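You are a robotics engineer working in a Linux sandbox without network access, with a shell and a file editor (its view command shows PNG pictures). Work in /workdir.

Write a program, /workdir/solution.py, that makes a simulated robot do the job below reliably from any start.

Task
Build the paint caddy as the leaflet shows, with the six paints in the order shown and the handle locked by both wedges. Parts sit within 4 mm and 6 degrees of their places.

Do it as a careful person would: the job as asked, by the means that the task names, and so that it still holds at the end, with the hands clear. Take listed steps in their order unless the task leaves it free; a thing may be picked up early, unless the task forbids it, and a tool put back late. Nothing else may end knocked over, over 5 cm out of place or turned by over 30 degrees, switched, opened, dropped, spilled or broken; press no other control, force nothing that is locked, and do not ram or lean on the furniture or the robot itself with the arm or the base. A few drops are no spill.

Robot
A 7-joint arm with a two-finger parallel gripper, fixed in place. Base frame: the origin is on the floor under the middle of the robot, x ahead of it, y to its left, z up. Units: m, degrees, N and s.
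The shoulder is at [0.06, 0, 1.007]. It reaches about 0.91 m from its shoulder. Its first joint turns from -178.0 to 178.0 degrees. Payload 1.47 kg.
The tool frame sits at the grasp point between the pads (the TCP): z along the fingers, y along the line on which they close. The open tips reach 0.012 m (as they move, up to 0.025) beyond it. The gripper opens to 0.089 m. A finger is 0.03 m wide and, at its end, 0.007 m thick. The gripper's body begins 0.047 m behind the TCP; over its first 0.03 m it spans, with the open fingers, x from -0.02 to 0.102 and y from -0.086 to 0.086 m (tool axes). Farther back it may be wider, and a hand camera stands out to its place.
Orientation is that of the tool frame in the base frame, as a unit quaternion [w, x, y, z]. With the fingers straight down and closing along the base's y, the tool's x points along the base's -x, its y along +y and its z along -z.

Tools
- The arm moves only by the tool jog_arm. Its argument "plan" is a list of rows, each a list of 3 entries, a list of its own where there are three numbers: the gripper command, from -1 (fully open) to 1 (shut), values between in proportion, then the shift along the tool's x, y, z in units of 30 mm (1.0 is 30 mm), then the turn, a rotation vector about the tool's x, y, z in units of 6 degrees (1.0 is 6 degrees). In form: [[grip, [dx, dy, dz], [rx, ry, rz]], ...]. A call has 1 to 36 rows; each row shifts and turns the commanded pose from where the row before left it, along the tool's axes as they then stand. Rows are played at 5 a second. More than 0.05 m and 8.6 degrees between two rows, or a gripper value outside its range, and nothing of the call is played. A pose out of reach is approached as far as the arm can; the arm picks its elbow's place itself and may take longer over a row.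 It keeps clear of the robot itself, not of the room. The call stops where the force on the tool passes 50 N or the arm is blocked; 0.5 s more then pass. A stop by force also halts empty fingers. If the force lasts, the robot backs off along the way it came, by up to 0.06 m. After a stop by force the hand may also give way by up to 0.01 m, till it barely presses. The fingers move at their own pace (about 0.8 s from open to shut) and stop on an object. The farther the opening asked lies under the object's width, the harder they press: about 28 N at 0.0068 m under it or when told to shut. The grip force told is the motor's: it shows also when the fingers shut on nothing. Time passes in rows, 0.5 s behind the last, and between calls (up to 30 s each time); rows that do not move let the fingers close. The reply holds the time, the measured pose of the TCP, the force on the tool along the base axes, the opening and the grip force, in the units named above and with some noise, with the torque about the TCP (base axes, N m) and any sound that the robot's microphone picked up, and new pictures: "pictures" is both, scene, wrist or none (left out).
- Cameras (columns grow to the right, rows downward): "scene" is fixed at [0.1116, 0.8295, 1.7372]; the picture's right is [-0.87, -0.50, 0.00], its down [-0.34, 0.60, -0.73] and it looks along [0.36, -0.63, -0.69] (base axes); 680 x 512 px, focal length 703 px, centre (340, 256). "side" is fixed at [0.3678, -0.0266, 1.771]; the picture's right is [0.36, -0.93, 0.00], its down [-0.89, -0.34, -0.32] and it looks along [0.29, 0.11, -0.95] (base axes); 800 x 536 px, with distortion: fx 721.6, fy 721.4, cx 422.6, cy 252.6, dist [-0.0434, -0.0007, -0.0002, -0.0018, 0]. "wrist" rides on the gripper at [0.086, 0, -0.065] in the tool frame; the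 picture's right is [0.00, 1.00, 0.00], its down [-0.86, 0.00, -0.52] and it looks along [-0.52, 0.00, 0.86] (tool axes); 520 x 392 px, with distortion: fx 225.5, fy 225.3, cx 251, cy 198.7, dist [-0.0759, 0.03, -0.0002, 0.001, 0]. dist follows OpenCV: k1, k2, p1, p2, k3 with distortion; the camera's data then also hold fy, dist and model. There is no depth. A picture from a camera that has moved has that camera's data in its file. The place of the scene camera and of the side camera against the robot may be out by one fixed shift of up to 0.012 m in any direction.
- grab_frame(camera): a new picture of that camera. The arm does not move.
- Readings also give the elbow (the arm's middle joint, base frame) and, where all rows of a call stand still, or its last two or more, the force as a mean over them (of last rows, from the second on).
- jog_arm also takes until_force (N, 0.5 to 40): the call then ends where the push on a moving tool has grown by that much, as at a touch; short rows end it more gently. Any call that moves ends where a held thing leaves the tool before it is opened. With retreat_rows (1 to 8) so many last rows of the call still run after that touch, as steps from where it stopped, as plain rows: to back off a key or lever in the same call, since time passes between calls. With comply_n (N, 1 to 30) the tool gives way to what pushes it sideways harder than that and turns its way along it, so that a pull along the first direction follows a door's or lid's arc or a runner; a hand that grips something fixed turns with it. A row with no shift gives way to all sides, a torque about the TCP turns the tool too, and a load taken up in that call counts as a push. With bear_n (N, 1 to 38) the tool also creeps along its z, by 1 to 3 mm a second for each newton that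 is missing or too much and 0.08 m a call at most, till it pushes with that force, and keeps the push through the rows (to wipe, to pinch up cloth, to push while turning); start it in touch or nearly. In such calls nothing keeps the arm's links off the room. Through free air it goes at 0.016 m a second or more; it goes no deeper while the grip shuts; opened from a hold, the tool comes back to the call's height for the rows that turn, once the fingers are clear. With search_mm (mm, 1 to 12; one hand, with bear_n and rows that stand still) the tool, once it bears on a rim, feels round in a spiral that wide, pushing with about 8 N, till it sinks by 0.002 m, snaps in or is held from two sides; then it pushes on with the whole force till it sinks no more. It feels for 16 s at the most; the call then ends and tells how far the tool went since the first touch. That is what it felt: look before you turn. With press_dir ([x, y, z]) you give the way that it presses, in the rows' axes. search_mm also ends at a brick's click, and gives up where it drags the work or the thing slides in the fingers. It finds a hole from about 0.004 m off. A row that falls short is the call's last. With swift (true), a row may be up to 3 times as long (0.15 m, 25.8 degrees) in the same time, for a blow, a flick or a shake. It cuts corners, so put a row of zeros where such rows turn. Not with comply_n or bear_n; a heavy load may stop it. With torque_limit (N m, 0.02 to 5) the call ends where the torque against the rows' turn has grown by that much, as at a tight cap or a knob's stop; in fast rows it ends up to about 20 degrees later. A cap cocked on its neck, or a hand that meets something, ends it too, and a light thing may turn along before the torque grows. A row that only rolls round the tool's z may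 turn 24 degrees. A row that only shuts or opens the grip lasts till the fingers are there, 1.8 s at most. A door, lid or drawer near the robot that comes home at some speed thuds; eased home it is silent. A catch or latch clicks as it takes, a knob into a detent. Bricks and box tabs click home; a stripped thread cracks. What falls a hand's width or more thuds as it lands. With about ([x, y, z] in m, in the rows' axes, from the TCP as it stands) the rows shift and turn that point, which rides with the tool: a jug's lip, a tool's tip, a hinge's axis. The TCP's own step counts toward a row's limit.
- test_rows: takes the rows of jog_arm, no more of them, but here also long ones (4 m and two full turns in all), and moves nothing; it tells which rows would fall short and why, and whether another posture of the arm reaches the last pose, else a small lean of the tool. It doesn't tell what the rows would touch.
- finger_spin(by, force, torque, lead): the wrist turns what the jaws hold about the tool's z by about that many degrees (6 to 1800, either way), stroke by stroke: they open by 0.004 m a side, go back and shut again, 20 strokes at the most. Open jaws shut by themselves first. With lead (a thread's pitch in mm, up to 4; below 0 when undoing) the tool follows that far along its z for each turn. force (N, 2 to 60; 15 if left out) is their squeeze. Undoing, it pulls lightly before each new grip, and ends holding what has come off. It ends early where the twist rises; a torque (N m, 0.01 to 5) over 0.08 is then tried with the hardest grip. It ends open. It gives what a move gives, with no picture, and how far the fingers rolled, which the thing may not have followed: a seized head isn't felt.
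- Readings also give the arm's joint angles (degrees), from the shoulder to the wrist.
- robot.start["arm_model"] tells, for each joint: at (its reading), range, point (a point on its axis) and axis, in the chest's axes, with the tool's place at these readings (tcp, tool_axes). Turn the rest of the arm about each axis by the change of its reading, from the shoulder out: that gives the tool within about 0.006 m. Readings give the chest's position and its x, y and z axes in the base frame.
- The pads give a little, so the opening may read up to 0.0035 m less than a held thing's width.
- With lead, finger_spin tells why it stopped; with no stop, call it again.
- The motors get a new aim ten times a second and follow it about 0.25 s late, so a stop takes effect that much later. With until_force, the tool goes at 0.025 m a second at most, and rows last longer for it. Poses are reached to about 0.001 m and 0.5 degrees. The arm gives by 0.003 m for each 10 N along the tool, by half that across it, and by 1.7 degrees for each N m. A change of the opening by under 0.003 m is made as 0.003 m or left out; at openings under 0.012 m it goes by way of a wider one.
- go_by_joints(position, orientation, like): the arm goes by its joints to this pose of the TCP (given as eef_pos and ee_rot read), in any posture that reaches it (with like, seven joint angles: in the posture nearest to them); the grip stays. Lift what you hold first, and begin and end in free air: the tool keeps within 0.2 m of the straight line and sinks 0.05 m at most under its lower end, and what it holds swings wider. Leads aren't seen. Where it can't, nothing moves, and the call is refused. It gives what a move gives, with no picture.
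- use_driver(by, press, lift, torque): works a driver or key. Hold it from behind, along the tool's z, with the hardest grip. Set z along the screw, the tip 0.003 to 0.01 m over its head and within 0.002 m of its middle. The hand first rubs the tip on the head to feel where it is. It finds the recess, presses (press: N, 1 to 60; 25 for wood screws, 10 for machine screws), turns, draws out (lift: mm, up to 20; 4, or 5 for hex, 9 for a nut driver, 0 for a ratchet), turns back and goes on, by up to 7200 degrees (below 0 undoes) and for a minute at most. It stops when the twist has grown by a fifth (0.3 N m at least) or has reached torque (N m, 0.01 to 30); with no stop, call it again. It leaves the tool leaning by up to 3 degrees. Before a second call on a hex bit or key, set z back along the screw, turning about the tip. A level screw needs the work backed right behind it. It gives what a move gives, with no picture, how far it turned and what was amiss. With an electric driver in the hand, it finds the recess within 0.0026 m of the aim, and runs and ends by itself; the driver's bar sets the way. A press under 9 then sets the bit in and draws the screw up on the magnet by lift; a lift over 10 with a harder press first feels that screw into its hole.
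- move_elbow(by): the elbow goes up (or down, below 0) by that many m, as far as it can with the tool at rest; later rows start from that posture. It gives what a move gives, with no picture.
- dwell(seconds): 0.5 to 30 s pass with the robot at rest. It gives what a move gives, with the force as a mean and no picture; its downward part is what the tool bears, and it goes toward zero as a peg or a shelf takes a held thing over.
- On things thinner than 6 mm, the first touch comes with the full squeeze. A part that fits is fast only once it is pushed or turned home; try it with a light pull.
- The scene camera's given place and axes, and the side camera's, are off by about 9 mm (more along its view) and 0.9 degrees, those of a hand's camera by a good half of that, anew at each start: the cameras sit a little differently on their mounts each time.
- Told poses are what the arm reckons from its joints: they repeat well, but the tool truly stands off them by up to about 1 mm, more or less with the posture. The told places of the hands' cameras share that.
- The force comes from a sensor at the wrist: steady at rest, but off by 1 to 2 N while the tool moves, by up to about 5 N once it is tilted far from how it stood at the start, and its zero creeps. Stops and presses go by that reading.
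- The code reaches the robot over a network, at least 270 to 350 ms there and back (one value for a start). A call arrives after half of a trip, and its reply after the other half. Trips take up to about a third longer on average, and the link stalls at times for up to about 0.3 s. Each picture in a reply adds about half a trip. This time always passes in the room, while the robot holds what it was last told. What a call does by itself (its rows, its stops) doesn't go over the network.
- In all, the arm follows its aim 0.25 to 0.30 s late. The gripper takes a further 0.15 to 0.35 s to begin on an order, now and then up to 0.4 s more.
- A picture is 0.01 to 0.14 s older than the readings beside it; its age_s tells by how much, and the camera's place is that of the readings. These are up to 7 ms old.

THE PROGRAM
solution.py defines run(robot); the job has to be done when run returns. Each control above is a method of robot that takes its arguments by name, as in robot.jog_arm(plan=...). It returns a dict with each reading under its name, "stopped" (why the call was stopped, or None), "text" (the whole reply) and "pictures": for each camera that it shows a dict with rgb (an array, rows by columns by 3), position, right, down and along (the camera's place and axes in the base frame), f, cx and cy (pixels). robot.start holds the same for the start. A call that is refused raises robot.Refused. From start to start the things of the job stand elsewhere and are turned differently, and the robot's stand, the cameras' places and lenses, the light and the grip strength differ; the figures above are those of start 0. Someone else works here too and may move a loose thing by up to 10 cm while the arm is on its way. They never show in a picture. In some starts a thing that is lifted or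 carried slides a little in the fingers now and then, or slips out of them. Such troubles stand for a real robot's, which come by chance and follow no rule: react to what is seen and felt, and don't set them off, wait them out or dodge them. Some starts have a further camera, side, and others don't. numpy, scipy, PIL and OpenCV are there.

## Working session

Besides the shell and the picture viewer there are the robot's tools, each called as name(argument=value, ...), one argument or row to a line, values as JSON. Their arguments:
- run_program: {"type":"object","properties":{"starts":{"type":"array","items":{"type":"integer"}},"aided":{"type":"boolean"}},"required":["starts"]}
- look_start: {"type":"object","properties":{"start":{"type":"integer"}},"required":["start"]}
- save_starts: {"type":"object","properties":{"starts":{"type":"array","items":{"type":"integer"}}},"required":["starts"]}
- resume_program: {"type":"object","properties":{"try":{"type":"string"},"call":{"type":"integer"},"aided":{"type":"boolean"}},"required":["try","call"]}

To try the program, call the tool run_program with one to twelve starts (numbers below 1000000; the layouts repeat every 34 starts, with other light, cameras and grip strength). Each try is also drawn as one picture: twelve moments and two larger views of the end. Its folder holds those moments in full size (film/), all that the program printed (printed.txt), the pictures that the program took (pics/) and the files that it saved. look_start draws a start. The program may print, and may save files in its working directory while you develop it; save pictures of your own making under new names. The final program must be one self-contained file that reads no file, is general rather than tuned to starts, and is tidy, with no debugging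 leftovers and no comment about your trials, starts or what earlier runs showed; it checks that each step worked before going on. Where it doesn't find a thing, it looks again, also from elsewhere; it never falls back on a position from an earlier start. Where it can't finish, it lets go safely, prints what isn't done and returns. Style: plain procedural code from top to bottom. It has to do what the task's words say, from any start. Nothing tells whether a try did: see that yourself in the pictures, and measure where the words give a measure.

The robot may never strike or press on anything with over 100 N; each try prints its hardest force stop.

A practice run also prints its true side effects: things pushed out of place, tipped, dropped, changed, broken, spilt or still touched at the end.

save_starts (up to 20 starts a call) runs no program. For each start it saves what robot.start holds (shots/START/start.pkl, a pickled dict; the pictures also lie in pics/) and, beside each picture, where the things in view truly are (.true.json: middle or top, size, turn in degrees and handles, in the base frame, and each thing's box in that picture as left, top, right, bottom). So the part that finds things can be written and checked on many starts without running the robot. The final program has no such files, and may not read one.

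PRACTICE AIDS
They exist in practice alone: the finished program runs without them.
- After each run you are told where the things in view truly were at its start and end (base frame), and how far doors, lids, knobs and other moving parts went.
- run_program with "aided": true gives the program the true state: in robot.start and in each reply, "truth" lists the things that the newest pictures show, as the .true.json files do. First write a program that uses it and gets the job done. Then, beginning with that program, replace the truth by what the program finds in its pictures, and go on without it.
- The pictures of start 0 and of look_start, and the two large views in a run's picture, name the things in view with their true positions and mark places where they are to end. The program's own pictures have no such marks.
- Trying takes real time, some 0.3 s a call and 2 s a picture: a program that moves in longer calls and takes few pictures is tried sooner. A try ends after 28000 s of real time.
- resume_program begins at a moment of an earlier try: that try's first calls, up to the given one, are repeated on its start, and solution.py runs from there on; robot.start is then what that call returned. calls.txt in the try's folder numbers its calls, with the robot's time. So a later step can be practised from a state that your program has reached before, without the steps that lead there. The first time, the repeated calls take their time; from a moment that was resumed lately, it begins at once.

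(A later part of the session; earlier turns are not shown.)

```bash
cd /workdir && wc -l src/* dev.py mk.py && cat src/a_geom.py src/b_see.py
```

```text
  223 src/a_geom.py
  332 src/b_see.py
  139 src/c_move.py
  112 src/c_route.py
  319 src/d_find.py
  439 src/e_take.py
  266 src/f_build.py
  120 dev.py
    6 mk.py
 1956 total
"""Builds the paint caddy: sides and divider, deck, six paints, handle, two wedges.

Lengths are in mm and angles in degrees; a pose is a 4 x 4 matrix in the robot's base frame.
A part's own frame lies under its middle, with y along its length and z up.
Parts are found by fitting their edges to pictures of the wrist camera, carried low, and put in
by feel. A part that has moved or fallen is looked for, stood up again and taken afresh.
"""
from functools import cache
from itertools import islice, product
from types import SimpleNamespace

import cv2
import numpy as np
from scipy.ndimage import maximum_filter1d
from scipy.optimize import linear_sum_assignment
from scipy.sparse import coo_matrix
from scipy.sparse.csgraph import dijkstra
from scipy.spatial.transform import Rotation


class Trouble(Exception):
    """A step did not work."""


# ---------------------------------------------------------------- poses

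inv = np.linalg.inv
norm = np.linalg.norm


def pose(x=0.0, y=0.0, z=0.0, rx=0.0, ry=0.0, rz=0.0):
    """A shift, with a turn given as a rotation vector."""
    matrix = np.eye(4)
    matrix[:3, :3] = Rotation.from_rotvec([rx, ry, rz], degrees=True).as_matrix()
    matrix[:3, 3] = x, y, z
    return matrix


def between(a, b):
    """The six numbers of the pose that leads from a to b, in a's axes."""
    step = inv(a) @ b
    return np.r_[step[:3, 3], Rotation.from_matrix(step[:3, :3]).as_rotvec(degrees=True)]


def apart(a, b):
    """How far two poses differ, counting a degree as 2 mm."""
    step = between(a, b)
    return np.hypot(norm(step[:3]), 2 * norm(step[3:]))


def apply(matrix, points):
    return np.asarray(points) @ matrix[:3, :3].T + matrix[:3, 3]


def about(point, rx=0.0, ry=0.0, rz=0.0):
    """A turn about a point."""
    return pose(*point, rx, ry, rz) @ pose(*np.negative(point))


def hand(x=0.0, y=0.0, z=0.0, side=0.0):
    """The tool pointing down, with its camera standing out toward the azimuth `side`."""
    return pose(x, y, z, rz=side) @ pose(rx=180)


def slant(direction):
    """The angle between a unit vector and the upright."""
    return np.degrees(np.arccos(np.clip(direction[2], -1, 1)))


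# ---------------------------------------------------------------- the kit

def polyline(corners, spacing=4.0):
    """Points along a line through the corners, each with its direction: rows of six numbers."""
    rows = []
    for a, b in zip(np.array(corners[:-1], float), np.array(corners[1:], float)):
        count = max(2, round(norm(b - a) / spacing))
        margin = min(1.5 / norm(b - a), 0.25)
        for t in np.linspace(margin, 1 - margin, count):
            rows.append(np.r_[a + t * (b - a), (b - a) / norm(b - a)])
    return np.array(rows)


def level(z, corners, spacing=4.0):
    return polyline([(x, y, z) for x, y in corners], spacing)


def upright(x, y, low, high):
    return polyline([(x, y, low), (x, y, high)], 7.0)


def ring(x, y, z, radius, count=20):
    angle = (np.arange(count) + 0.5) * 2 * np.pi / count
    cos, sin = np.cos(angle), np.sin(angle)
    return np.c_[x + radius * cos, y + radius * sin, z + 0 * cos, -sin, cos, 0 * cos]


def skin_of(boxes, spacing=2.5):
    """Points all over the faces of boxes, each of which is given by two corners."""
    faces = []
    for low, high in boxes:
        ticks = [np.linspace(a, b, int((b - a) / spacing) + 2) for a, b in zip(low, high)]
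        for axis in range(3):
            face = [line[[0, -1]] if k == axis else line for k, line in enumerate(ticks)]
            faces.append(np.stack(np.meshgrid(*face), axis=-1).reshape(-1, 3))
    return np.vstack(faces)


def shape(edges, boxes, face, whole=(), turns=(0, 180), flips=(0,)):
    """A shape from the edges, solid boxes and face points of its quarter at x, y >= 0.

    turns and flips: the angles about z and y by which it comes to look the same."""
    signs = [np.array([sx, sy, 1.0]) for sx in (-1, 1) for sy in (-1, 1)]
    boxes = np.unique([np.sort(np.array(box) * s, axis=0) for s in signs for box in boxes], axis=0)
    middle = np.array([0, 0, boxes[:, 1, 2].max() / 2])
    return SimpleNamespace(
        edges=np.vstack([line * np.r_[s, s] for s in signs for line in edges] + list(whole)),
        face=np.vstack([np.array(face) * s for s in signs]), boxes=boxes, skin=skin_of(boxes),
        middle=middle, twins=[about(middle, ry=flip) @ pose(rz=turn)
                              for flip in flips for turn in turns])


def board_shape():
    """The work board with its rails, pegs, stands and the jig."""
    blocks = ([(x + side, 255, 3.5, 65, 12) for x in (0, 55, 110) for side in (-7, 7)]
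              + [(78, y, 42, 4, 10) for y in (-228, -282)] + [(-95, y, 18, 6, 10) for y in (-70, 70)]
              + [(-90, y, 15, 12, 26) for y in (215, 290)] + [(x, 0, 6, 57, 8) for x in (-17, 107)]
              + [(45, y, 33, 6, 8) for y in (-102, 102)] + [(0, 0, 150, 380, 0)])
    corners = np.array([(1, 1), (1, -1), (-1, -1), (-1, 1), (1, 1)])
    boxes = np.array([[(x - dx, y - dy, -4), (x + dx, y + dy, top)] for x, y, dx, dy, top in blocks])
    return SimpleNamespace(
        edges=np.vstack([level(top, corners * (dx, dy) + (x, y), 16) for x, y, dx, dy, top in blocks]),
        boxes=boxes[:-1], skin=skin_of(boxes),
        face=np.array([(x, y, 0) for x in range(-130, 131, 20) for y in range(-360, 361, 20)]))


BOARD = board_shape()
BASE = shape(
    [level(60, [(24, 95), (55, 95), (55, 80), (50.2, 80), (50.2, 85.8), (43.8, 85.8), (43.8, 80),
                (3.2, 80)]),
     level(9, [(55, 0), (55, 78)], 7), level(9, [(6, 80), (42, 80)], 7)]
    + [upright(x, 80, 12, 58) for x in (3.2, 43.8, 50.2, 55)] + [upright(55, 95, 12, 58)]
    + [upright(21.8, y, 66, 162) for y in (86, 95)]
    + [level(174, [(0, y), (10, y)]) for y in (86, 95)]
    + [polyline([(0, y, 150), (9.3, y, 150), (9.3, y, 164), (0, y, 164)]) for y in (86, 95)],
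    [[(-55, -95, 0), (55, 95, 9)], [(3.2, 80, 0), (43.8, 95, 60)], [(50.2, 80, 0), (55, 95, 60)],
     [(-55, 85.8, 0), (55, 95, 60)], [(-21.8, 86, 0), (21.8, 95, 150)],
     [(9.3, 86, 0), (21.8, 95, 168)], [(-16, 86, 164), (16, 95, 174)]],
    [(x, 90, 60) for x in (30, 38, 46)] + [(5, 90, 174)])
PANEL = shape(
    [level(z, [(3, 0), (3, 84)], 6) for z in (0, 50.2)]
    + [level(z, [(0, 85), (2.5, 85)]) for z in (0, 50.2)] + [upright(3, 85, 4, 48)],
    [[(-3, -85, 0), (3, 85, 50.2)]], [(0, y, z) for y in range(20, 80, 15) for z in (10, 25, 40)],
    flips=(0, 180))
HEART = shape([polyline([(3, 0, 12), (3, 14.3, 27.5)], 2), polyline([(3, 5, 38), (3, 0, 33.5)], 2)],
              PANEL.boxes, PANEL.face)
DECK = shape(
    [level(z, [(55, 0), (55, 95), (22.5, 95), (22.5, 85.5), (0, 85.5)], 5) for z in (0, 6)],
    [[(-55, -85.5, 0), (55, 85.5, 6)], [(22.5, -95, 0), (55, 95, 6)]],
    [(x, y, 6) for x in (0, 48) for y in (27, 78)],
    [ring(x, y, z, 18) for x in (-23.5, 23.5) for y in (-54, 0, 54) for z in (0, 6)],
    flips=(0, 180))
PAINT = shape(
    [], [[(-x, -y, 0), (x, y, 72)] for x, y in ((16.5, 7), (13, 13), (7, 16.5))]
    + [[(-x, -y, 70), (x, y, 100)] for x, y in ((12.5, 7), (7, 12.5))],
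    [(3, 3, 100), (14, 5, 70), (5, 14, 70), (11, 11, 55)],
    [ring(0, 0, 100, 12.75), ring(0, 0, 100, 8.7, 16)], turns=range(0, 360, 15))
HANDLE = shape(
    [line for z in (0, 12) for line in (
        level(z, [(8.9, 0), (8.9, 108)], 6), level(z, [(0, 113.9), (5.5, 113.9)], 2),
        level(z, [(4.85, 95.6), (4.85, 103.1), (0, 103.1)]))],
    [[(-8.9, -113.9, 0), (8.9, 113.9, 12)]], [(3, y, 6) for y in range(20, 90, 15)], flips=(0, 180))
WEDGE = shape(
    [level(54, [(0, 3), (9, 3)], 2), level(54, [(10.8, 0), (10.8, 2.5)]),
     polyline([(10.8, 3, 26), (10.8, 3, 52)]), level(24, [(4.5, 3), (9.5, 3)], 2),
     polyline([(0, 3, 0), (2.7, 3, 0), (4.1, 3, 12), (4.1, 3, 24)])],
    [[(-10.8, -3, 24), (10.8, 3, 54)], [(-3.5, -3, 0), (3.5, 3, 25)]],
    [(x, 0, z) for x in (2, 6) for z in (30, 39, 48)] + [(1, 0, 14)])
LEAFLET = skin_of([[(x, -300, z - 5), (x + 40, 300, z)]
                   for x, z in ((175, 60), (205, 120), (235, 180), (265, 240))], 4)

# For each colour: its hue, how far the light may shift that, and its least saturation.
COLOURS = {'red': (357, 18, 0.45), 'orange': (28, 18, 0.68), 'yellow': (52, 18, 0.45),
           'green': (144, 32, 0.38), 'blue': (220, 24, 0.42), 'purple': (286, 30, 0.38),
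           'pink': (327, 38, 0.08), 'wood': (53, 13.5, 0.15)}


def part(name, form, colour, rack=None, seat=None):
    """A thing, with its place on the board at the start (rack) and its place in the base (seat).

    height: over the board while it stands level, else None. hold: its pose on the tool while it
    is held. lost: its pose is no more than a guess. views: those in which it was last spotted.
    tried: the poses at which the hand has tried to take it or to put it down."""
    return SimpleNamespace(name=name, shape=form, colour=colour, rack=rack, seat=seat, pose=None,
                           height=0.0 if rack is None else rack[2, 3], hold=None, views=[],
                           tried=[], lost=False, done=False)


board = part('work board', BOARD, 'wood')
base = part('base', BASE, 'white', pose(45, 0, 0))
panels = [part('front side', PANEL, 'pink', pose(0, 255, 0), pose(-47, 0, 9)),
          part('back side', PANEL, 'pink', pose(55, 255, 0), pose(47, 0, 9)),
          part('divider', PANEL, 'wood', pose(110, 255, 0), pose(0, 0, 9))]
deck = part('deck', DECK, 'wood', pose(78, -255, 10), pose(0, 0, 60))
paints = [part(colour + ' paint', PAINT, colour, seat=pose(x, y, 9))
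          for x, row in ((23.5, ('green', 'blue', 'purple')), (-23.5, ('red', 'orange', 'yellow')))
          for y, colour in zip((54, 0, -54), row)]
handle = part('handle', HANDLE, 'black', pose(-95, 0, 10), pose(0, 0, 150))
wedges = [part('left wedge', WEDGE, 'pink', pose(-90, 290, 2), pose(0, 99.3, 138)),
          part('right wedge', WEDGE, 'pink', pose(-90, 215, 2), pose(0, -99.3, 138))]
STEPS = panels + [deck] + paints + [handle] + wedges
THINGS = [board, base] + STEPS
RACKED = [thing for thing in THINGS if thing.rack is not None]
KIT = SimpleNamespace(
    edges=np.vstack([BOARD.edges[BOARD.edges[:, 2] == 0]] + [
        thing.shape.edges[thing.shape.edges[:, 2] > 2][::3] + np.r_[thing.rack[:3, 3], 0, 0, 0]
        for thing in RACKED]),
    boxes=np.vstack([BOARD.boxes] + [thing.shape.boxes + thing.rack[:3, 3] for thing in RACKED]))

# tool: the measured pose of the TCP. aim: its commanded pose. lens: the camera's pose on the tool.
arm = SimpleNamespace(robot=None, shoulder=None, tool=None, aim=None, grip=-1.0, gap=0.0,
                      lens=None, mounts=[], held=None, width=0.0, first_hold=None)


# ---------------------------------------------------------------- seeing

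PADS = pose(z=15)    # where the pads bear on a part, in the tool frame

# How far off the six numbers of a part's pose may be. For a held part they are in the tool's axes.
STANDING = (5, 5, 0.4, 1e-3, 1e-3, 3)
FALLEN = (5, 5, 5, 5, 5, 5)
HELD = (0.5, 0.5, 0.02, 0.2, 0.02, 0.3)
SLID = (0.3, 0.5, 2, 0.2, 0.02, 0.3)
TURNED = (0.3, 0.5, 2, 0.2, 2, 0.3)


def camera(view):
    return view.tool @ arm.lens


def pose_in(view, thing):
    """Where the thing is in this view; a held thing rides with the tool."""
    return thing.pose if thing.hold is None else view.tool @ thing.hold


def pivot_of(thing):
    """The frame, within the thing, in which the steps of a fit are taken."""
    return np.eye(4) if thing.hold is None else inv(thing.hold) @ PADS


def pixels(view, local):
    """Projects points that are given in the camera's frame."""
    depth = np.maximum(local[..., 2], 1.0)
    x, y = local[..., 0] / depth, local[..., 1] / depth
    r = np.minimum(x * x + y * y, 4.0)
    k1, k2, p1, p2, k3 = view.dist
    gain = 1 + r * (k1 + r * (k2 + r * k3))
    bent = np.stack([x * gain + 2 * p1 * x * y + p2 * (r + 2 * x * x),
                     y * gain + 2 * p2 * x * y + p1 * (r + 2 * y * y)], axis=-1)
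    return bent * view.focal + view.centre


def sample(view, places):
    """The colours at a two-dimensional array of pixel places."""
    return cv2.remap(view.image, places.astype(np.float32), None, cv2.INTER_LINEAR,
                     borderMode=cv2.BORDER_REPLICATE)


def fingertip(gap):
    """How far the finger tips reach beyond the TCP."""
    return np.interp(gap, [0, 30, 52, 66, 89], [25, 24.2, 22.2, 19.3, 12])


def hand_boxes(gap, rim=0.0):
    """Finger tips, pads, links and knuckles, then palm, wrist, side box, camera and its stalk."""
    tip, half = fingertip(gap), gap / 2
    steps = ((8, tip - 14, tip), (14, tip - 45, tip - 9), (18, -40, tip - 39), (27, -45, tip - 47),
             (39, -70, -30), (np.interp(gap, [25, 89], [53, 44]), -85, -35))
    boxes = [[(-15.5, half, back), (15.5, half + out, front)] for out, back, front in steps]
    boxes += [[(-30, 0, -150), (30, 50, -47)], [(-42, 0, -280), (42, 42, -150)],
              [(-58, 0, -116), (-30, 20, -79)], [(70, 0, -92), (103, 20, -61)],
              [(30, 0, -135), (90, 8, -85)]]
    boxes = np.array(boxes) + [[-rim], [rim]]
    return np.array([np.sort(box * [1, s, 1], axis=0) for box in boxes for s in (-1, 1)])


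def shaded(eye, points, frame, boxes):
    """Which points the boxes, given in that frame, hide from the eye."""
    points = apply(inv(frame), points)[:, None]
    rays = apply(inv(frame), eye) - points + 1e-9
    a, b = (boxes[:, 0] + 0.1 - points) / rays, (boxes[:, 1] - 0.1 - points) / rays
    enter, leave = np.minimum(a, b).max(axis=2), np.maximum(a, b).min(axis=2)
    return ((leave > np.maximum(enter, 0)) & (enter < 1)).any(axis=1)


def in_sight(view, points, skip=None, things=THINGS):
    """Which points lie in the picture, hidden neither by the hand nor by a known thing."""
    local = apply(inv(camera(view)), points)
    places = pixels(view, local)
    size = np.array(view.image.shape[1::-1])
    seen = (local[:, 2] > 20) & (places > 5).all(axis=1) & (places < size - 6).all(axis=1)
    eye = camera(view)[:3, 3]
    seen[seen] = ~shaded(eye, points[seen], view.tool, hand_boxes(view.gap, 1.2)[:14])
    for thing in things:
        if thing.pose is not None and not thing.lost and thing is not skip:
            seen[seen] = ~shaded(eye, points[seen], pose_in(view, thing), thing.shape.boxes)
    return seen


def edges_from(form, eye):
    """A shape's edges as seen from there. A bottle shows its flanks and the near side of its ends."""
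    if form is not PAINT:
        return form.edges
    azimuth, distance = np.arctan2(eye[1], eye[0]), np.hypot(eye[0], eye[1])
    lines = [form.edges] if eye[2] > 115 else []
    if distance < 45:
        return np.vstack(lines + [np.zeros((0, 6))])
    for end in [ring(0, 0, 1, 16.5, 32)] + ([] if lines else [ring(0, 0, 100, 12.75)]):
        lines.append(end[end[:, :2] @ eye[:2] > 6 * distance])
    for radius, low, high in ((17, 5, 64), (12.75, 82, 97)):
        for sign in (-1, 1):
            angle = azimuth + sign * np.arccos(radius / distance)
            lines.append(upright(radius * np.cos(angle), radius * np.sin(angle), low, high))
    return np.vstack(lines)


def is_long(thing):
    return thing.shape is PANEL or thing.shape is HANDLE


def visible_edges(view, thing):
    """The thing's edge points that this view should show, in the thing's frame."""
    frame = pose_in(view, thing)
    eye = apply(inv(frame), camera(view)[:3, 3])
    edges = edges_from(thing.shape, eye)
    if is_long(thing):    # an end that is seen from along the part misleads
        rays = edges[:, :3] - eye
        edges = edges[(np.abs(edges[:, 4]) > 0.5) | (np.abs(rays[:, 1]) < 0.8 * norm(rays, axis=1))]
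    skip = thing if thing.shape is PAINT else None
    return edges[in_sight(view, apply(frame, edges[:, :3]), skip)]


def hue_gap(hue, colour):
    return abs((hue - COLOURS[colour][0] + 180) % 360 - 180)


def tinted(image, colour, cast=0.0):
    """Which pixels have that colour, in a light that shifts its hue by `cast`."""
    hue, saturation, brightness = cv2.split(cv2.cvtColor(image / 255, cv2.COLOR_RGB2HSV))
    if colour == 'black':
        return brightness < 0.35
    _, spread, palest = COLOURS[colour]
    return (hue_gap(hue - cast, colour) < spread) & (saturation > palest) & (brightness > 0.12)


def match_edges(view, thing, radius):
    """Looks across each edge of the thing for the picture's edge, within so many pixels.

    Gives the misses in pixels, their slopes against a step of the thing and against a step of
    the camera, and the number of points that were tried."""
    edges = visible_edges(view, thing)
    frame = inv(camera(view)) @ pose_in(view, thing)
    local = apply(frame, edges[:, :3])
    place = pixels(view, local)
    along = pixels(view, local + edges[:, 3:] @ frame[:3, :3].T) - place
    keep = norm(along, axis=1) > 0.15
    if not keep.any():
        return np.zeros(0), np.zeros((0, 6)), np.zeros((0, 6)), 0
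    edges, local, place, along = edges[keep], local[keep], place[keep], along[keep]
    along /= norm(along, axis=1)[:, None]
    across = along[:, ::-1] * [-1, 1]
    steps = np.arange(-radius - 1, radius + 1.01, 0.5)
    line = place[:, None] + steps[:, None] * across[:, None]
    profile = sum(sample(view, line + shift * along[:, None]) for shift in (-1, 0, 1)) / 3
    rise = norm(profile[:, 2:] - profile[:, :-2], axis=2)
    left, middle, right = rise[:, :-2], rise[:, 1:-1], rise[:, 2:]
    peaks = ((middle >= left) & (middle > right) & (middle > 7)) * np.sqrt(middle)
    peaks *= np.exp(-(steps[2:-2] / radius) ** 2)
    if thing.colour in ('pink', 'black'):
        peaks *= maximum_filter1d(tinted(profile, thing.colour), 9)[:, 2:-2]
    best = np.arange(len(edges)), peaks.argmax(axis=1)
    bend = np.minimum(left[best] - 2 * middle[best] + right[best], -1e-6)
    miss = steps[2:-2][best[1]] + 0.25 * (left[best] - right[best]) / bend
    slope = np.stack([((pixels(view, local + 0.01 * axis) - place) * across).sum(axis=1) / 0.01
                      for axis in np.eye(3)], axis=1)
    pivot = frame @ pivot_of(thing)
    own = slope @ pivot[:3, :3]
    by_thing = np.c_[own, np.radians(np.cross(apply(inv(pivot), local), own))]
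    by_camera = -np.c_[slope, np.radians(np.cross(local, slope))]
    found = peaks[best] > 0
    return miss[found], by_thing[found], by_camera[found], len(edges)


def fit(things, views, spread=STANDING, radii=(3, 2, 1.5, 1.5), lens_spread=(1e-6,) * 6):
    """Moves the things, and the camera if asked, until their edges lie on those in the views.

    spread: how far each of the six numbers of a pose is expected to be off."""
    stiffness = np.r_[np.tile(spread, len(things)), lens_spread] ** -2.0
    drift = np.zeros(len(stiffness))
    for radius in radii:
        misses, slopes = [], []
        for index, thing in enumerate(things):
            for view in views:
                miss, by_thing, by_camera, _ = match_edges(view, thing, radius)
                slope = np.zeros((len(miss), len(stiffness)))
                slope[:, 6 * index:6 * index + 6], slope[:, -6:] = by_thing, by_camera
                misses.append(miss)
                slopes.append(slope)
        miss, slope = np.concatenate(misses), np.vstack(slopes)
        step = np.zeros(len(stiffness))
        for _ in range(6):
            weight = 1.5 / (1 + ((miss - slope @ step) / (radius / 4)) ** 2)
            step = np.linalg.solve(slope.T @ (weight[:, None] * slope) + np.diag(stiffness),
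                                   slope.T @ (weight * miss) - stiffness * drift)
        drift += step
        for thing, change in zip(things, step.reshape(-1, 6)):
            if thing.hold is None:
                thing.pose = thing.pose @ pose(*change)
            else:
                thing.hold = PADS @ pose(*change) @ inv(PADS) @ thing.hold
        arm.lens = arm.lens @ pose(*step[-6:])


def shift(thing, step):
    """Moves the thing's pose, or its hold, by a step in its own frame."""
    if thing.hold is None:
        thing.pose = thing.pose @ step
    else:
        thing.hold = thing.hold @ step


def dark_outline(view, steps):
    """For each step of the handle along itself: over how many mm the picture is dark where the
    handle would be, and bright where it would not."""
    frame, eye = pose_in(view, handle), camera(view)[:3, 3]
    probes = apply(frame, [(x, y, 6) for x in (-6.5, 6.5) for y in np.r_[-140:-86, 87:141]])
    probes = probes[in_sight(view, probes, handle)]
    if not len(probes):
        return 0
    dark = tinted(sample(view, pixels(view, apply(inv(camera(view)), probes))[None]), 'black')[0]
    return np.array([(shaded(eye, 2 * probes - eye, frame @ pose(y=step), HANDLE.boxes) == dark).sum() / 2
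                     for step in steps])


def find_ends(thing, views):
    """Shifts a long part along itself if its ends show clearly better there."""
    along = inv(pivot_of(thing))[:3, 1]
    steps = np.arange(-50, 51) / 2 if thing is handle else np.arange(-24, 25) / 2
    scores = -0.1 * np.abs(steps) - 7 * (steps != 0)
    if thing is handle:
        scores += sum(dark_outline(view, steps) for view in views)
    for index, step in enumerate(steps):
        shift(thing, pose(y=step))
        for view in views:
            miss, by_thing, _, tried = match_edges(view, thing, 2)
            worth = 0.5 + np.abs(by_thing[:, :3] @ along).clip(0, 1.6)
            scores[index] += np.exp(-miss ** 2) @ worth - tried / 2
        shift(thing, pose(y=-step))
    shift(thing, pose(y=steps[scores.argmax()]))


def measure(thing, views, spread=STANDING):
    """Fits a thing that stands level at its known height over the board."""
    thing.pose = standing(thing.pose, thing.height)
    if is_long(thing):
        fit([thing], views, (spread[0], 1e-3, *spread[2:]))
        find_ends(thing, views)
        spread = (spread[0], 0.5, *spread[2:])
    fit([thing], views, spread)


def standing(place, height):
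    """The pose, set level at a height over the board."""
    x, y, _, _, _, turn = between(board.pose, place)
    return board.pose @ pose(x, y, height, rz=turn)


def support(thing, views):
    """The share of the thing's visible edge points that the views show."""
    matches = [match_edges(view, thing, 1.5) for view in views]
    hits = sum((np.abs(match[0]) < 0.9).sum() for match in matches)
    return hits / max(sum(match[3] for match in matches), 12)


def colour_of(thing, views):
    """Hue, saturation and brightness of the thing's faces, or None if none is in sight."""
    colours = []
    for view in views:
        points = apply(pose_in(view, thing), thing.shape.face)
        points = points[in_sight(view, points, thing)]
        if len(points):
            colours.extend(sample(view, pixels(view, apply(inv(camera(view)), points))[None])[0])
    if not colours:
        return None
    hsv = cv2.cvtColor(np.array([colours], np.float32) / 255, cv2.COLOR_RGB2HSV)[0]
    weight = hsv[:, 1] ** 3 * np.where(hsv[:, 2] > 0.97, 0.2, 1.0)
    hue = np.degrees(np.angle(weight @ np.exp(1j * np.radians(hsv[:, 0]))))
    return hue % 360, np.percentile(hsv[:, 1], 70), np.median(hsv[:, 2])


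def has_its_colour(thing, views):
    colour = colour_of(thing, views)
    if colour is None:
        return False
    hue, saturation, brightness = colour
    if thing.colour == 'black':
        return brightness < 0.45
    if thing.colour == 'white':
        return saturation < 0.3 and brightness > 0.5
    if thing.shape is PAINT:
        nearest = min(paints, key=lambda paint: hue_gap(hue, paint.colour))
        return saturation > 0.3 and nearest is thing
    return brightness > 0.3 and hue_gap(hue, thing.colour) < 38


def edge_field(view, xs, ys, z):
    """The picture's edges laid on the plane at height z, as twice their angle on the unit circle."""
    grid = np.stack(np.broadcast_arrays(xs[None, :], ys[:, None], z), axis=-1)
    flat = sample(view, pixels(view, apply(inv(camera(view)), grid)))
    seen = in_sight(view, grid[::3, ::3].reshape(-1, 3), things=())
    seen = seen.reshape(grid[::3, ::3].shape[:2]).repeat(3, 0).repeat(3, 1)[:len(ys), :len(xs)]
    rise = (cv2.Sobel(flat, -1, 1, 0) + 1j * cv2.Sobel(flat, -1, 0, 1)) / 8
    return seen * (rise ** 2).sum(axis=2) / ((np.abs(rise) ** 2).sum(axis=2) + 60)


def candidates(form, views, guess, reach, turns=(0,), cell=1.0, count=1, lowest=0):
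    """The poses, shifted from the guess by up to `reach` and turned about the upright, at which
    the shape's level edges fit the views best. Gives pairs of score and pose."""
    edges = np.c_[form.edges[:, :3] @ guess[:3, :3].T, form.edges[:, 3:] @ guess[:3, :3].T]
    edges = edges[(np.abs(edges[:, 5]) < 0.3) & (edges[:, 2] >= lowest)]
    heights = np.round(edges[:, 2])
    margin = int(norm(edges[:, :2], axis=1).max() / cell) + 2
    nx, ny = (np.broadcast_to(reach, 2) / cell).astype(int)
    xs = guess[0, 3] + cell * np.arange(-nx - margin, nx + margin + 1)
    ys = guess[1, 3] + cell * np.arange(-ny - margin, ny + margin + 1)
    fields = {z: sum(edge_field(view, xs, ys, guess[2, 3] + z) for view in views)
              for z in set(heights)}
    scores = np.zeros((len(turns), 2 * ny + 1, 2 * nx + 1))
    for score, turn in zip(scores, turns):
        spin = np.exp(1j * np.radians(turn))
        for (x, y, _, dx, dy, _), z in zip(edges, heights):
            place = (x + 1j * y) * spin / cell
            i, j = margin + round(place.imag), margin + round(place.real)
            facing = -np.conj((dx + 1j * dy) * spin) ** 2
            score += (fields[z][i:i + 2 * ny + 1, j:j + 2 * nx + 1] * facing).real
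    found = []
    for _ in range(count):
        k, i, j = np.unravel_index(scores.argmax(), scores.shape)
        new = pose(rz=turns[k]) @ guess
        new[:3, 3] = guess[:3, 3] + [(j - nx) * cell, (i - ny) * cell, 0]
        found.append((scores[k, i, j] / len(edges) / len(views), new))
        near = int(12 / cell)
        scores[:, max(i - near, 0):i + near + 1, max(j - near, 0):j + near + 1] = -np.inf
    return found
```

```bash
cd /workdir && cat src/c_move.py src/f_build.py
```

```text
# ---------------------------------------------------------------- moving

FLANGE, WRIST_OFFSET, STRETCH = 246.7, 76.0, 643.0
STILL = [0.0, 0.0, 0.0], [0.0, 0.0, 0.0]


def note(reply):
    """Keeps the readings of a reply, and notices when a held thing is gone."""
    w, x, y, z = reply['ee_rot']
    arm.tool = np.eye(4)
    arm.tool[:3, :3] = Rotation.from_quat([x, y, z, w]).as_matrix()
    arm.tool[:3, 3] = 1000 * np.array(reply['eef_pos'])
    arm.gap = 1000 * reply['finger_gap']
    if arm.held and (arm.gap < arm.width - 3.5 or 'left the tool' in (reply['stopped'] or '')):
        arm.aim, arm.held.lost = arm.tool, True
        leave(arm.held)
        raise Trouble('it slipped out of the fingers')
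    return reply


def held_at(thing):
    return arm.tool @ thing.hold


def leave(thing):
    """From now on the thing no longer rides with the tool."""
    thing.pose, thing.hold, thing.views, arm.held = held_at(thing), None, [], None


def bearing(tool):
    """The azimuth of the tool from the shoulder."""
    return np.degrees(np.arctan2(*(tool[:3, 3] - arm.shoulder)[1::-1]))


def attitude(tool):
    """How the hand leans, as a rotation vector's x and y, and the azimuth of its camera."""
    axis = np.cross([0, 0, -1], tool[:3, 2])
    lean = axis / max(norm(axis), 1e-9) * slant(-tool[:3, 2])
    plumb = pose(0, 0, 0, *-lean) @ tool
    side = np.degrees(np.arctan2(plumb[1, 0], plumb[0, 0]))
    return np.r_[lean[:2], (side - bearing(tool) + 180) % 360 - 180 + bearing(tool)]


def reaches(tool):
    """Whether the wrist joint stays near enough to the shoulder."""
    back = arm.shoulder - apply(tool, [0, 0, -FLANGE])
    axial = back @ tool[:3, 2]
    return np.hypot(axial, norm(back - axial * tool[:3, 2]) - WRIST_OFFSET) <= STRETCH


def within_reach(tool, pivot=None, axis=None):
    """The tool pose, tipped about the pivot toward the shoulder as little as its reach needs."""
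    pivot = tool[:3, 3] if pivot is None else pivot
    if axis is None:
        axis = np.cross(pivot - arm.shoulder, [0, 0, 1])
    for angle in np.arange(0, 40, 0.2):
        tipped = about(pivot, *(axis / norm(axis) * angle)) @ tool
        if reaches(tipped):
            return tipped
    raise Trouble('a place is out of reach')


def stations(start, goal, step):
    """Poses on the straight way to the goal, at most `step` mm and step / 2 degrees apart."""
    way = between(start, goal)
    count = max(1, norm(way[:3]) / step, norm(way[3:]) / min(step / 2, 8))
    count = int(np.ceil(count))
    return [start @ pose(*(way * k / count)) for k in range(1, count + 1)]


def move(*goals, step=35.0, **options):
    """Moves the tool through the poses, `step` mm a row. Tells whether nothing stopped it."""
    path = [arm.aim]
    for goal in goals:
        path += stations(path[-1], goal, step)
    for first in range(0, len(path) - 1, 36):
        piece = path[first:first + 37]
        rows = [between(a, b) for a, b in zip(piece, piece[1:])]
        plan = [[arm.grip, (row[:3] / 30).tolist(), (row[3:] / 6).tolist()] for row in rows]
        reply = note(arm.robot.jog_arm(plan=plan, **options))
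        arm.aim = piece[-1]
        if 'commanded pose now lies' in (reply['stopped'] or ''):
            passed = [p for a, b in zip(piece, piece[1:]) for p in stations(a, b, step / 8)]
            arm.aim = min(passed, key=lambda p: apart(p, arm.tool))
            return False
        if reply['stopped'] or 'out of reach' in reply['text'] or apart(arm.aim, arm.tool) > 25:
            arm.aim = arm.tool
            return False
    return True


def travel(*goals, step=35.0):
    """A move through free air."""
    if not move(*goals, step=step):
        raise Trouble('the arm was stopped on its way')


def swing_to(goal):
    """Goes to a pose high over the work by the joints, into the posture with the elbow up."""
    azimuth, side = bearing(goal), attitude(goal)[2]
    x, y, z, w = Rotation.from_matrix(goal[:3, :3]).as_quat()
    try:
        reply = note(arm.robot.go_by_joints(position=(goal[:3, 3] / 1000).tolist(),
                                            orientation=[w, x, y, z],
                                            like=[azimuth, 10, 0, 100, 0, 75, azimuth - side]))
    except arm.robot.Refused:
        travel(goal)
        return
    arm.aim = arm.tool if reply['stopped'] else goal
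    if reply['stopped']:
        raise Trouble('the arm was stopped on its way')


def set_gap(gap):
    """Opens or shuts the fingers; at 0 they squeeze what is between them."""
    arm.grip = float(np.clip(1 - gap / 44.4, -1, 1))
    note(arm.robot.jog_arm(plan=[[arm.grip, *STILL]]))


def look():
    """Lets the arm settle and takes a picture with the wrist camera."""
    picture = note(arm.robot.jog_arm(plan=[[arm.grip, *STILL]], pictures='wrist'))['pictures']['wrist']
    told = np.eye(4)
    told[:3, :3] = np.array([picture['right'], picture['down'], picture['along']]).T
    told[:3, 3] = 1000 * np.array(picture['position'])
    # The camera's axes are told more finely than the tool's, so the tool's are taken from them.
    arm.mounts.append(between(arm.tool, told))
    mount = pose(*np.mean(arm.mounts, axis=0))
    arm.tool[:3, :3] = Rotation.from_matrix(told[:3, :3] @ mount[:3, :3].T).as_matrix()
    arm.aim = arm.aim @ pose(*between(arm.aim, arm.tool) / 2)
    if arm.lens is None:
        arm.lens = mount
    return SimpleNamespace(
        image=cv2.GaussianBlur(np.asarray(picture['rgb'], np.float32), (0, 0), 0.6),
        tool=arm.tool.copy(), gap=arm.gap, dist=picture.get('dist', np.zeros(5)),
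        focal=np.array([picture['f'], picture.get('fy', picture['f'])]),
        centre=np.array([picture['cx'], picture['cy']]) - 0.5)


# ---------------------------------------------------------------- putting the parts in

def seat_of(thing):
    """Where the part belongs: a paint under its hole, a wedge in its slot."""
    if thing.shape is PAINT:
        return standing(deck.pose @ thing.seat, thing.seat[2, 3])
    if thing.shape is WEDGE:
        x, y = between(base.pose, handle.pose @ pose(y=thing.seat[1, 3]))[:2]
        return base.pose @ pose(x, np.sign(y) * max(abs(y), (abs(y) + 98.7) / 2), thing.seat[2, 3])
    return base.pose @ thing.seat


def watch_caddy(view):
    """Measures the caddy in this view, and first the board if that is not where it was."""
    before = base.pose
    if support(board, [view]) < 0.6:
        follow_board([view])
    if arm.held is not deck:    # which hides it
        refit([view])
    shown = max(support(thing, [view]) for thing in (board, deck if deck.done else base))
    if shown < 0.3 or apart(before, base.pose) > 15:
        raise Trouble('the caddy is not where it was')
    if handle.done and not is_seated(handle):
        handle.done = False
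        raise Trouble('the handle has slid in its windows')


def is_seated(thing):
    """Whether the part sits in its place. If so, its frame is made to agree with the seat's."""
    seat = base.pose @ thing.seat
    place = min(equal_poses(thing, thing.pose), key=lambda same: apart(seat, same))
    off = between(seat, place)
    if norm(off[:3]) > 3.5 or norm(off[3:5 if thing.shape is PAINT else 6]) > 5:
        return False
    if thing is handle and abs(off[1]) > 1.7:    # a post would cover a slot
        return False
    thing.pose, thing.height = place, thing.seat[2, 3]
    return True


def confirm(thing, aside=0.0):
    """Backs off from the part just let go and looks whether it sits in its place."""
    travel(within_reach(arm.aim @ pose(z=-35)), step=6)
    travel(within_reach(pose(z=35) @ arm.aim @ pose(x=aside)))
    view = look()
    if thing is not deck:    # which hides the base
        refit([view])
    thing.pose = standing(thing.pose, thing.seat[2, 3])
    fit([thing], [view], (3, 0.5 if is_long(thing) else 3, 3, 1, 1, 2))
    sunk = abs(between(base.pose @ thing.seat, thing.pose)[2]) < 3.5
    thing.lost = not (is_seen(thing, [view], 0.5) and sunk and slant(thing.pose[:3, 2]) < 4)
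    thing.height = thing.seat[2, 3]
    if not thing.lost:
        measure(thing, [view])


def put_in(thing):
    """Takes a side, the divider, the deck, a paint or a wedge and lowers it into its place."""
    def seat(view):
        watch_caddy(view)
        return seat_of(thing)

    # The rim's height over the seat, a height at which the part is surely in, and the last push.
    mouth, inside, force = ((51, 42, 4) if thing.shape is PANEL else (114, 100, 4) if thing is deck
                            else (57, 47, 4) if thing.shape is PAINT else (36, 15, 8))
    take(thing, usual_grasp(thing, thing.pose))
    # The divider and the back side pass between the posts turned, which leaves room at their ends.
    turn = pose(rz=30 if thing.shape is PANEL and thing.seat[0, 3] >= 0 else 0)
    carry_low(thing, seat_of(thing) @ pose(z=mouth + 17) @ turn)
    view = look()
    insist_on_hold(thing, view)
    place = seat(view)
    turned, straight = (place @ pose(z=mouth + 13) @ angle for angle in (turn, pose()))
    if not carry(thing, turned, straight, step=6, force=3):
        carry(thing, turned, step=6, force=15)
        raise Trouble('it met something over its place')
    place, rim = lower_into(thing, seat, mouth, inside)
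    press_home(thing, place, (rim + place[:3, 3]) / 2 if thing.shape is PANEL else rim, force)
    let_go(thing, 15 if thing is deck else 10)
    confirm(thing)


def depth_in_window(place):
    """How far the middle of a handle in this pose is past the first window; None if it is not in."""
    x, y, z = apply(inv(place), apply(in_window(0), HANDLE.middle)) - HANDLE.middle
    along = -y * np.sign(place[:3, 1] @ way_in()[:3, 1])
    return along if np.hypot(x, z) < 5 and -112 < along < 200 else None


def sight_handle():
    """Measures the held handle and the caddy. Tells whether the handle still sits well in the hand."""
    view = look()
    slid, turned = check_hold(handle, view)
    watch_caddy(view)
    return slid < 7 and turned < 4


def slide_handle(*places):
    """Pushes the handle along in the windows, with a fresh look each time that it rubs."""
    for place in places:
        for _ in range(4):
            if carry(handle, place(), step=2, force=3):
                break
            sight_handle()
        else:
            raise Trouble('it jams in the windows')


def enter_first_window():
    """Brings the handle to the first window from outside, and its end into it."""
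    carry_low(handle, in_window(-140))
    for dx, dz in TRIES[:, ::-1] * 1.2:
        if not sight_handle():
            raise Trouble('it has slid in the fingers')
        carry(handle, in_window(-126), step=4)
        sight_handle()
        shift = pose(dx, 0, dz)
        carry(handle, in_window(-122) @ shift, step=2)
        if carry(handle, in_window(-113) @ shift, step=1, force=3):
            return shift
        carry(handle, in_window(-126), step=4, force=15)
    raise Trouble('it does not go into the first window')


def enter_second_window():
    """Slides the handle on until its end is in the second window. Gives its pitch and yaw."""
    for dx, dz in TRIES[:, ::-1] * 1.2:
        carry(handle, in_window(55), step=3, force=4)
        sight_handle()
        aim = np.degrees(np.array([dz, dx]) / 176)
        carry(handle, in_window(59, *aim), step=2)
        if carry(handle, in_window(68, *aim), step=1, force=3):
            return aim
    raise Trouble('it does not go into the second window')


def rest_handle(along):
    """Lets the handle go where it lies on the sills."""
    sight_handle()
    carry(handle, in_window(along) @ pose(z=-0.7), step=1.5)
    let_go(handle, 14)
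    handle.height = handle.seat[2, 3]


def put_handle_in():
    """Pushes the handle into the first window until it balances, then takes it again inside."""
    along, shift = depth_in_window(handle.pose), pose()
    handle.pose = min(equal_poses(handle, handle.pose), key=lambda same: apart(in_window(0), same)
                      ) if along is not None else handle.pose
    if along is None or along < -10:
        take(handle, usual_grasp(handle, handle.pose))
        if along is None:
            along, shift = -113, pose(*enter_first_window()[:3, 3] / 2)
        slide_handle(*(lambda depth=depth: in_window(depth) @ shift
                       for depth in range(-100, 1, 25) if depth > along))
        rest_handle(0)
        along = 0
    ahead = 25 - along if along < 70 else 0
    take(handle, grasp(hand(0, ahead, 19, -90), 18, 36))
    aim = enter_second_window() if along < 70 else (0, 0)
    slide_handle(lambda: in_window(88, *aim))
    rest_handle(90.5)
    confirm(handle, ahead + 15)    # from where an end shows


# ---------------------------------------------------------------- the job

def free_the_hand():
    """Puts the held thing down where it is safe."""
    thing = arm.held
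    along = depth_in_window(held_at(thing)) if thing is handle else None
    if along is not None and along > -10:
        rest_handle(along if along > 70 else 0)
        handle.lost = True
        return
    if along is not None:
        carry(handle, in_window(-140), step=4, force=15)
    for _ in range(2):
        try:
            return put_down(thing)
        except Trouble:
            if not arm.held:
                raise
    move(pose(z=-250) @ arm.aim, step=3, until_force=3)    # onto whatever is under it
    let_go(thing, 14)
    thing.lost = True


def next_step(thing):
    """Does what the part needs next, as things now stand."""
    lost = [other for other in STEPS if other.lost]
    if arm.held:
        free_the_hand()
    elif lost:
        search(lost[0])
    elif is_seated(thing):
        thing.done = True
    elif thing is handle and depth_in_window(thing.pose) is not None:
        put_handle_in()
    else:
        place = None if thing.height is None else ready_pose(thing, thing.pose, relief(thing))
        if place is None:
            stand_up(thing)
        else:
            thing.pose = place
            if thing is handle:
                put_handle_in()
            else:
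                put_in(thing)


def inspect():
    """Looks at the finished caddy from three sides. What has left its place is no longer done."""
    rise()
    views = [look_from(15, y, side, 20, 260) for y, side in ((-20, 90), (20, -90), (0, 0))]
    refit(views)
    for thing in STEPS:
        if sum(len(visible_edges(view, thing)) for view in views) > 60:
            fit([thing], views, (1, 1, 1, 0.5, 0.5, 1))
            thing.done = support(thing, views) > 0.4 and is_seated(thing)
            thing.lost = not thing.done


def build():
    """Works through the leaflet until all parts sit in their places, or one fails too often."""
    troubles = []
    for _ in range(150):
        thing = next((thing for thing in STEPS if not thing.done), None)
        try:
            if thing:
                next_step(thing)
                continue
            inspect()
            if all(thing.done for thing in STEPS):
                return
        except Trouble as trouble:
            troubles.append(thing.name if thing else 'last look')
            print(f'{troubles[-1]}: {trouble}')
            if troubles.count(troubles[-1]) >= 8:
                return


def withdraw():
    """Puts down what is still held and takes the hand clear."""
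    if arm.held:
        free_the_hand()
    if board.pose is not None:
        rise()


def begin(robot):
    arm.robot = robot
    arm.shoulder = 1000 * np.add(robot.start['chest position'], robot.start['arm_model']['point'][1])
    note(robot.start)
    arm.aim = arm.tool


def run(robot):
    begin(robot)
    for stage in (lambda: (survey(), build()), withdraw):
        try:
            stage()
        except (Trouble, robot.Refused) as trouble:
            print('Stopped:', trouble)
    left = [thing.name for thing in STEPS if not thing.done]
    print('Not done: ' + ', '.join(left) if left else 'The caddy is built.')
```

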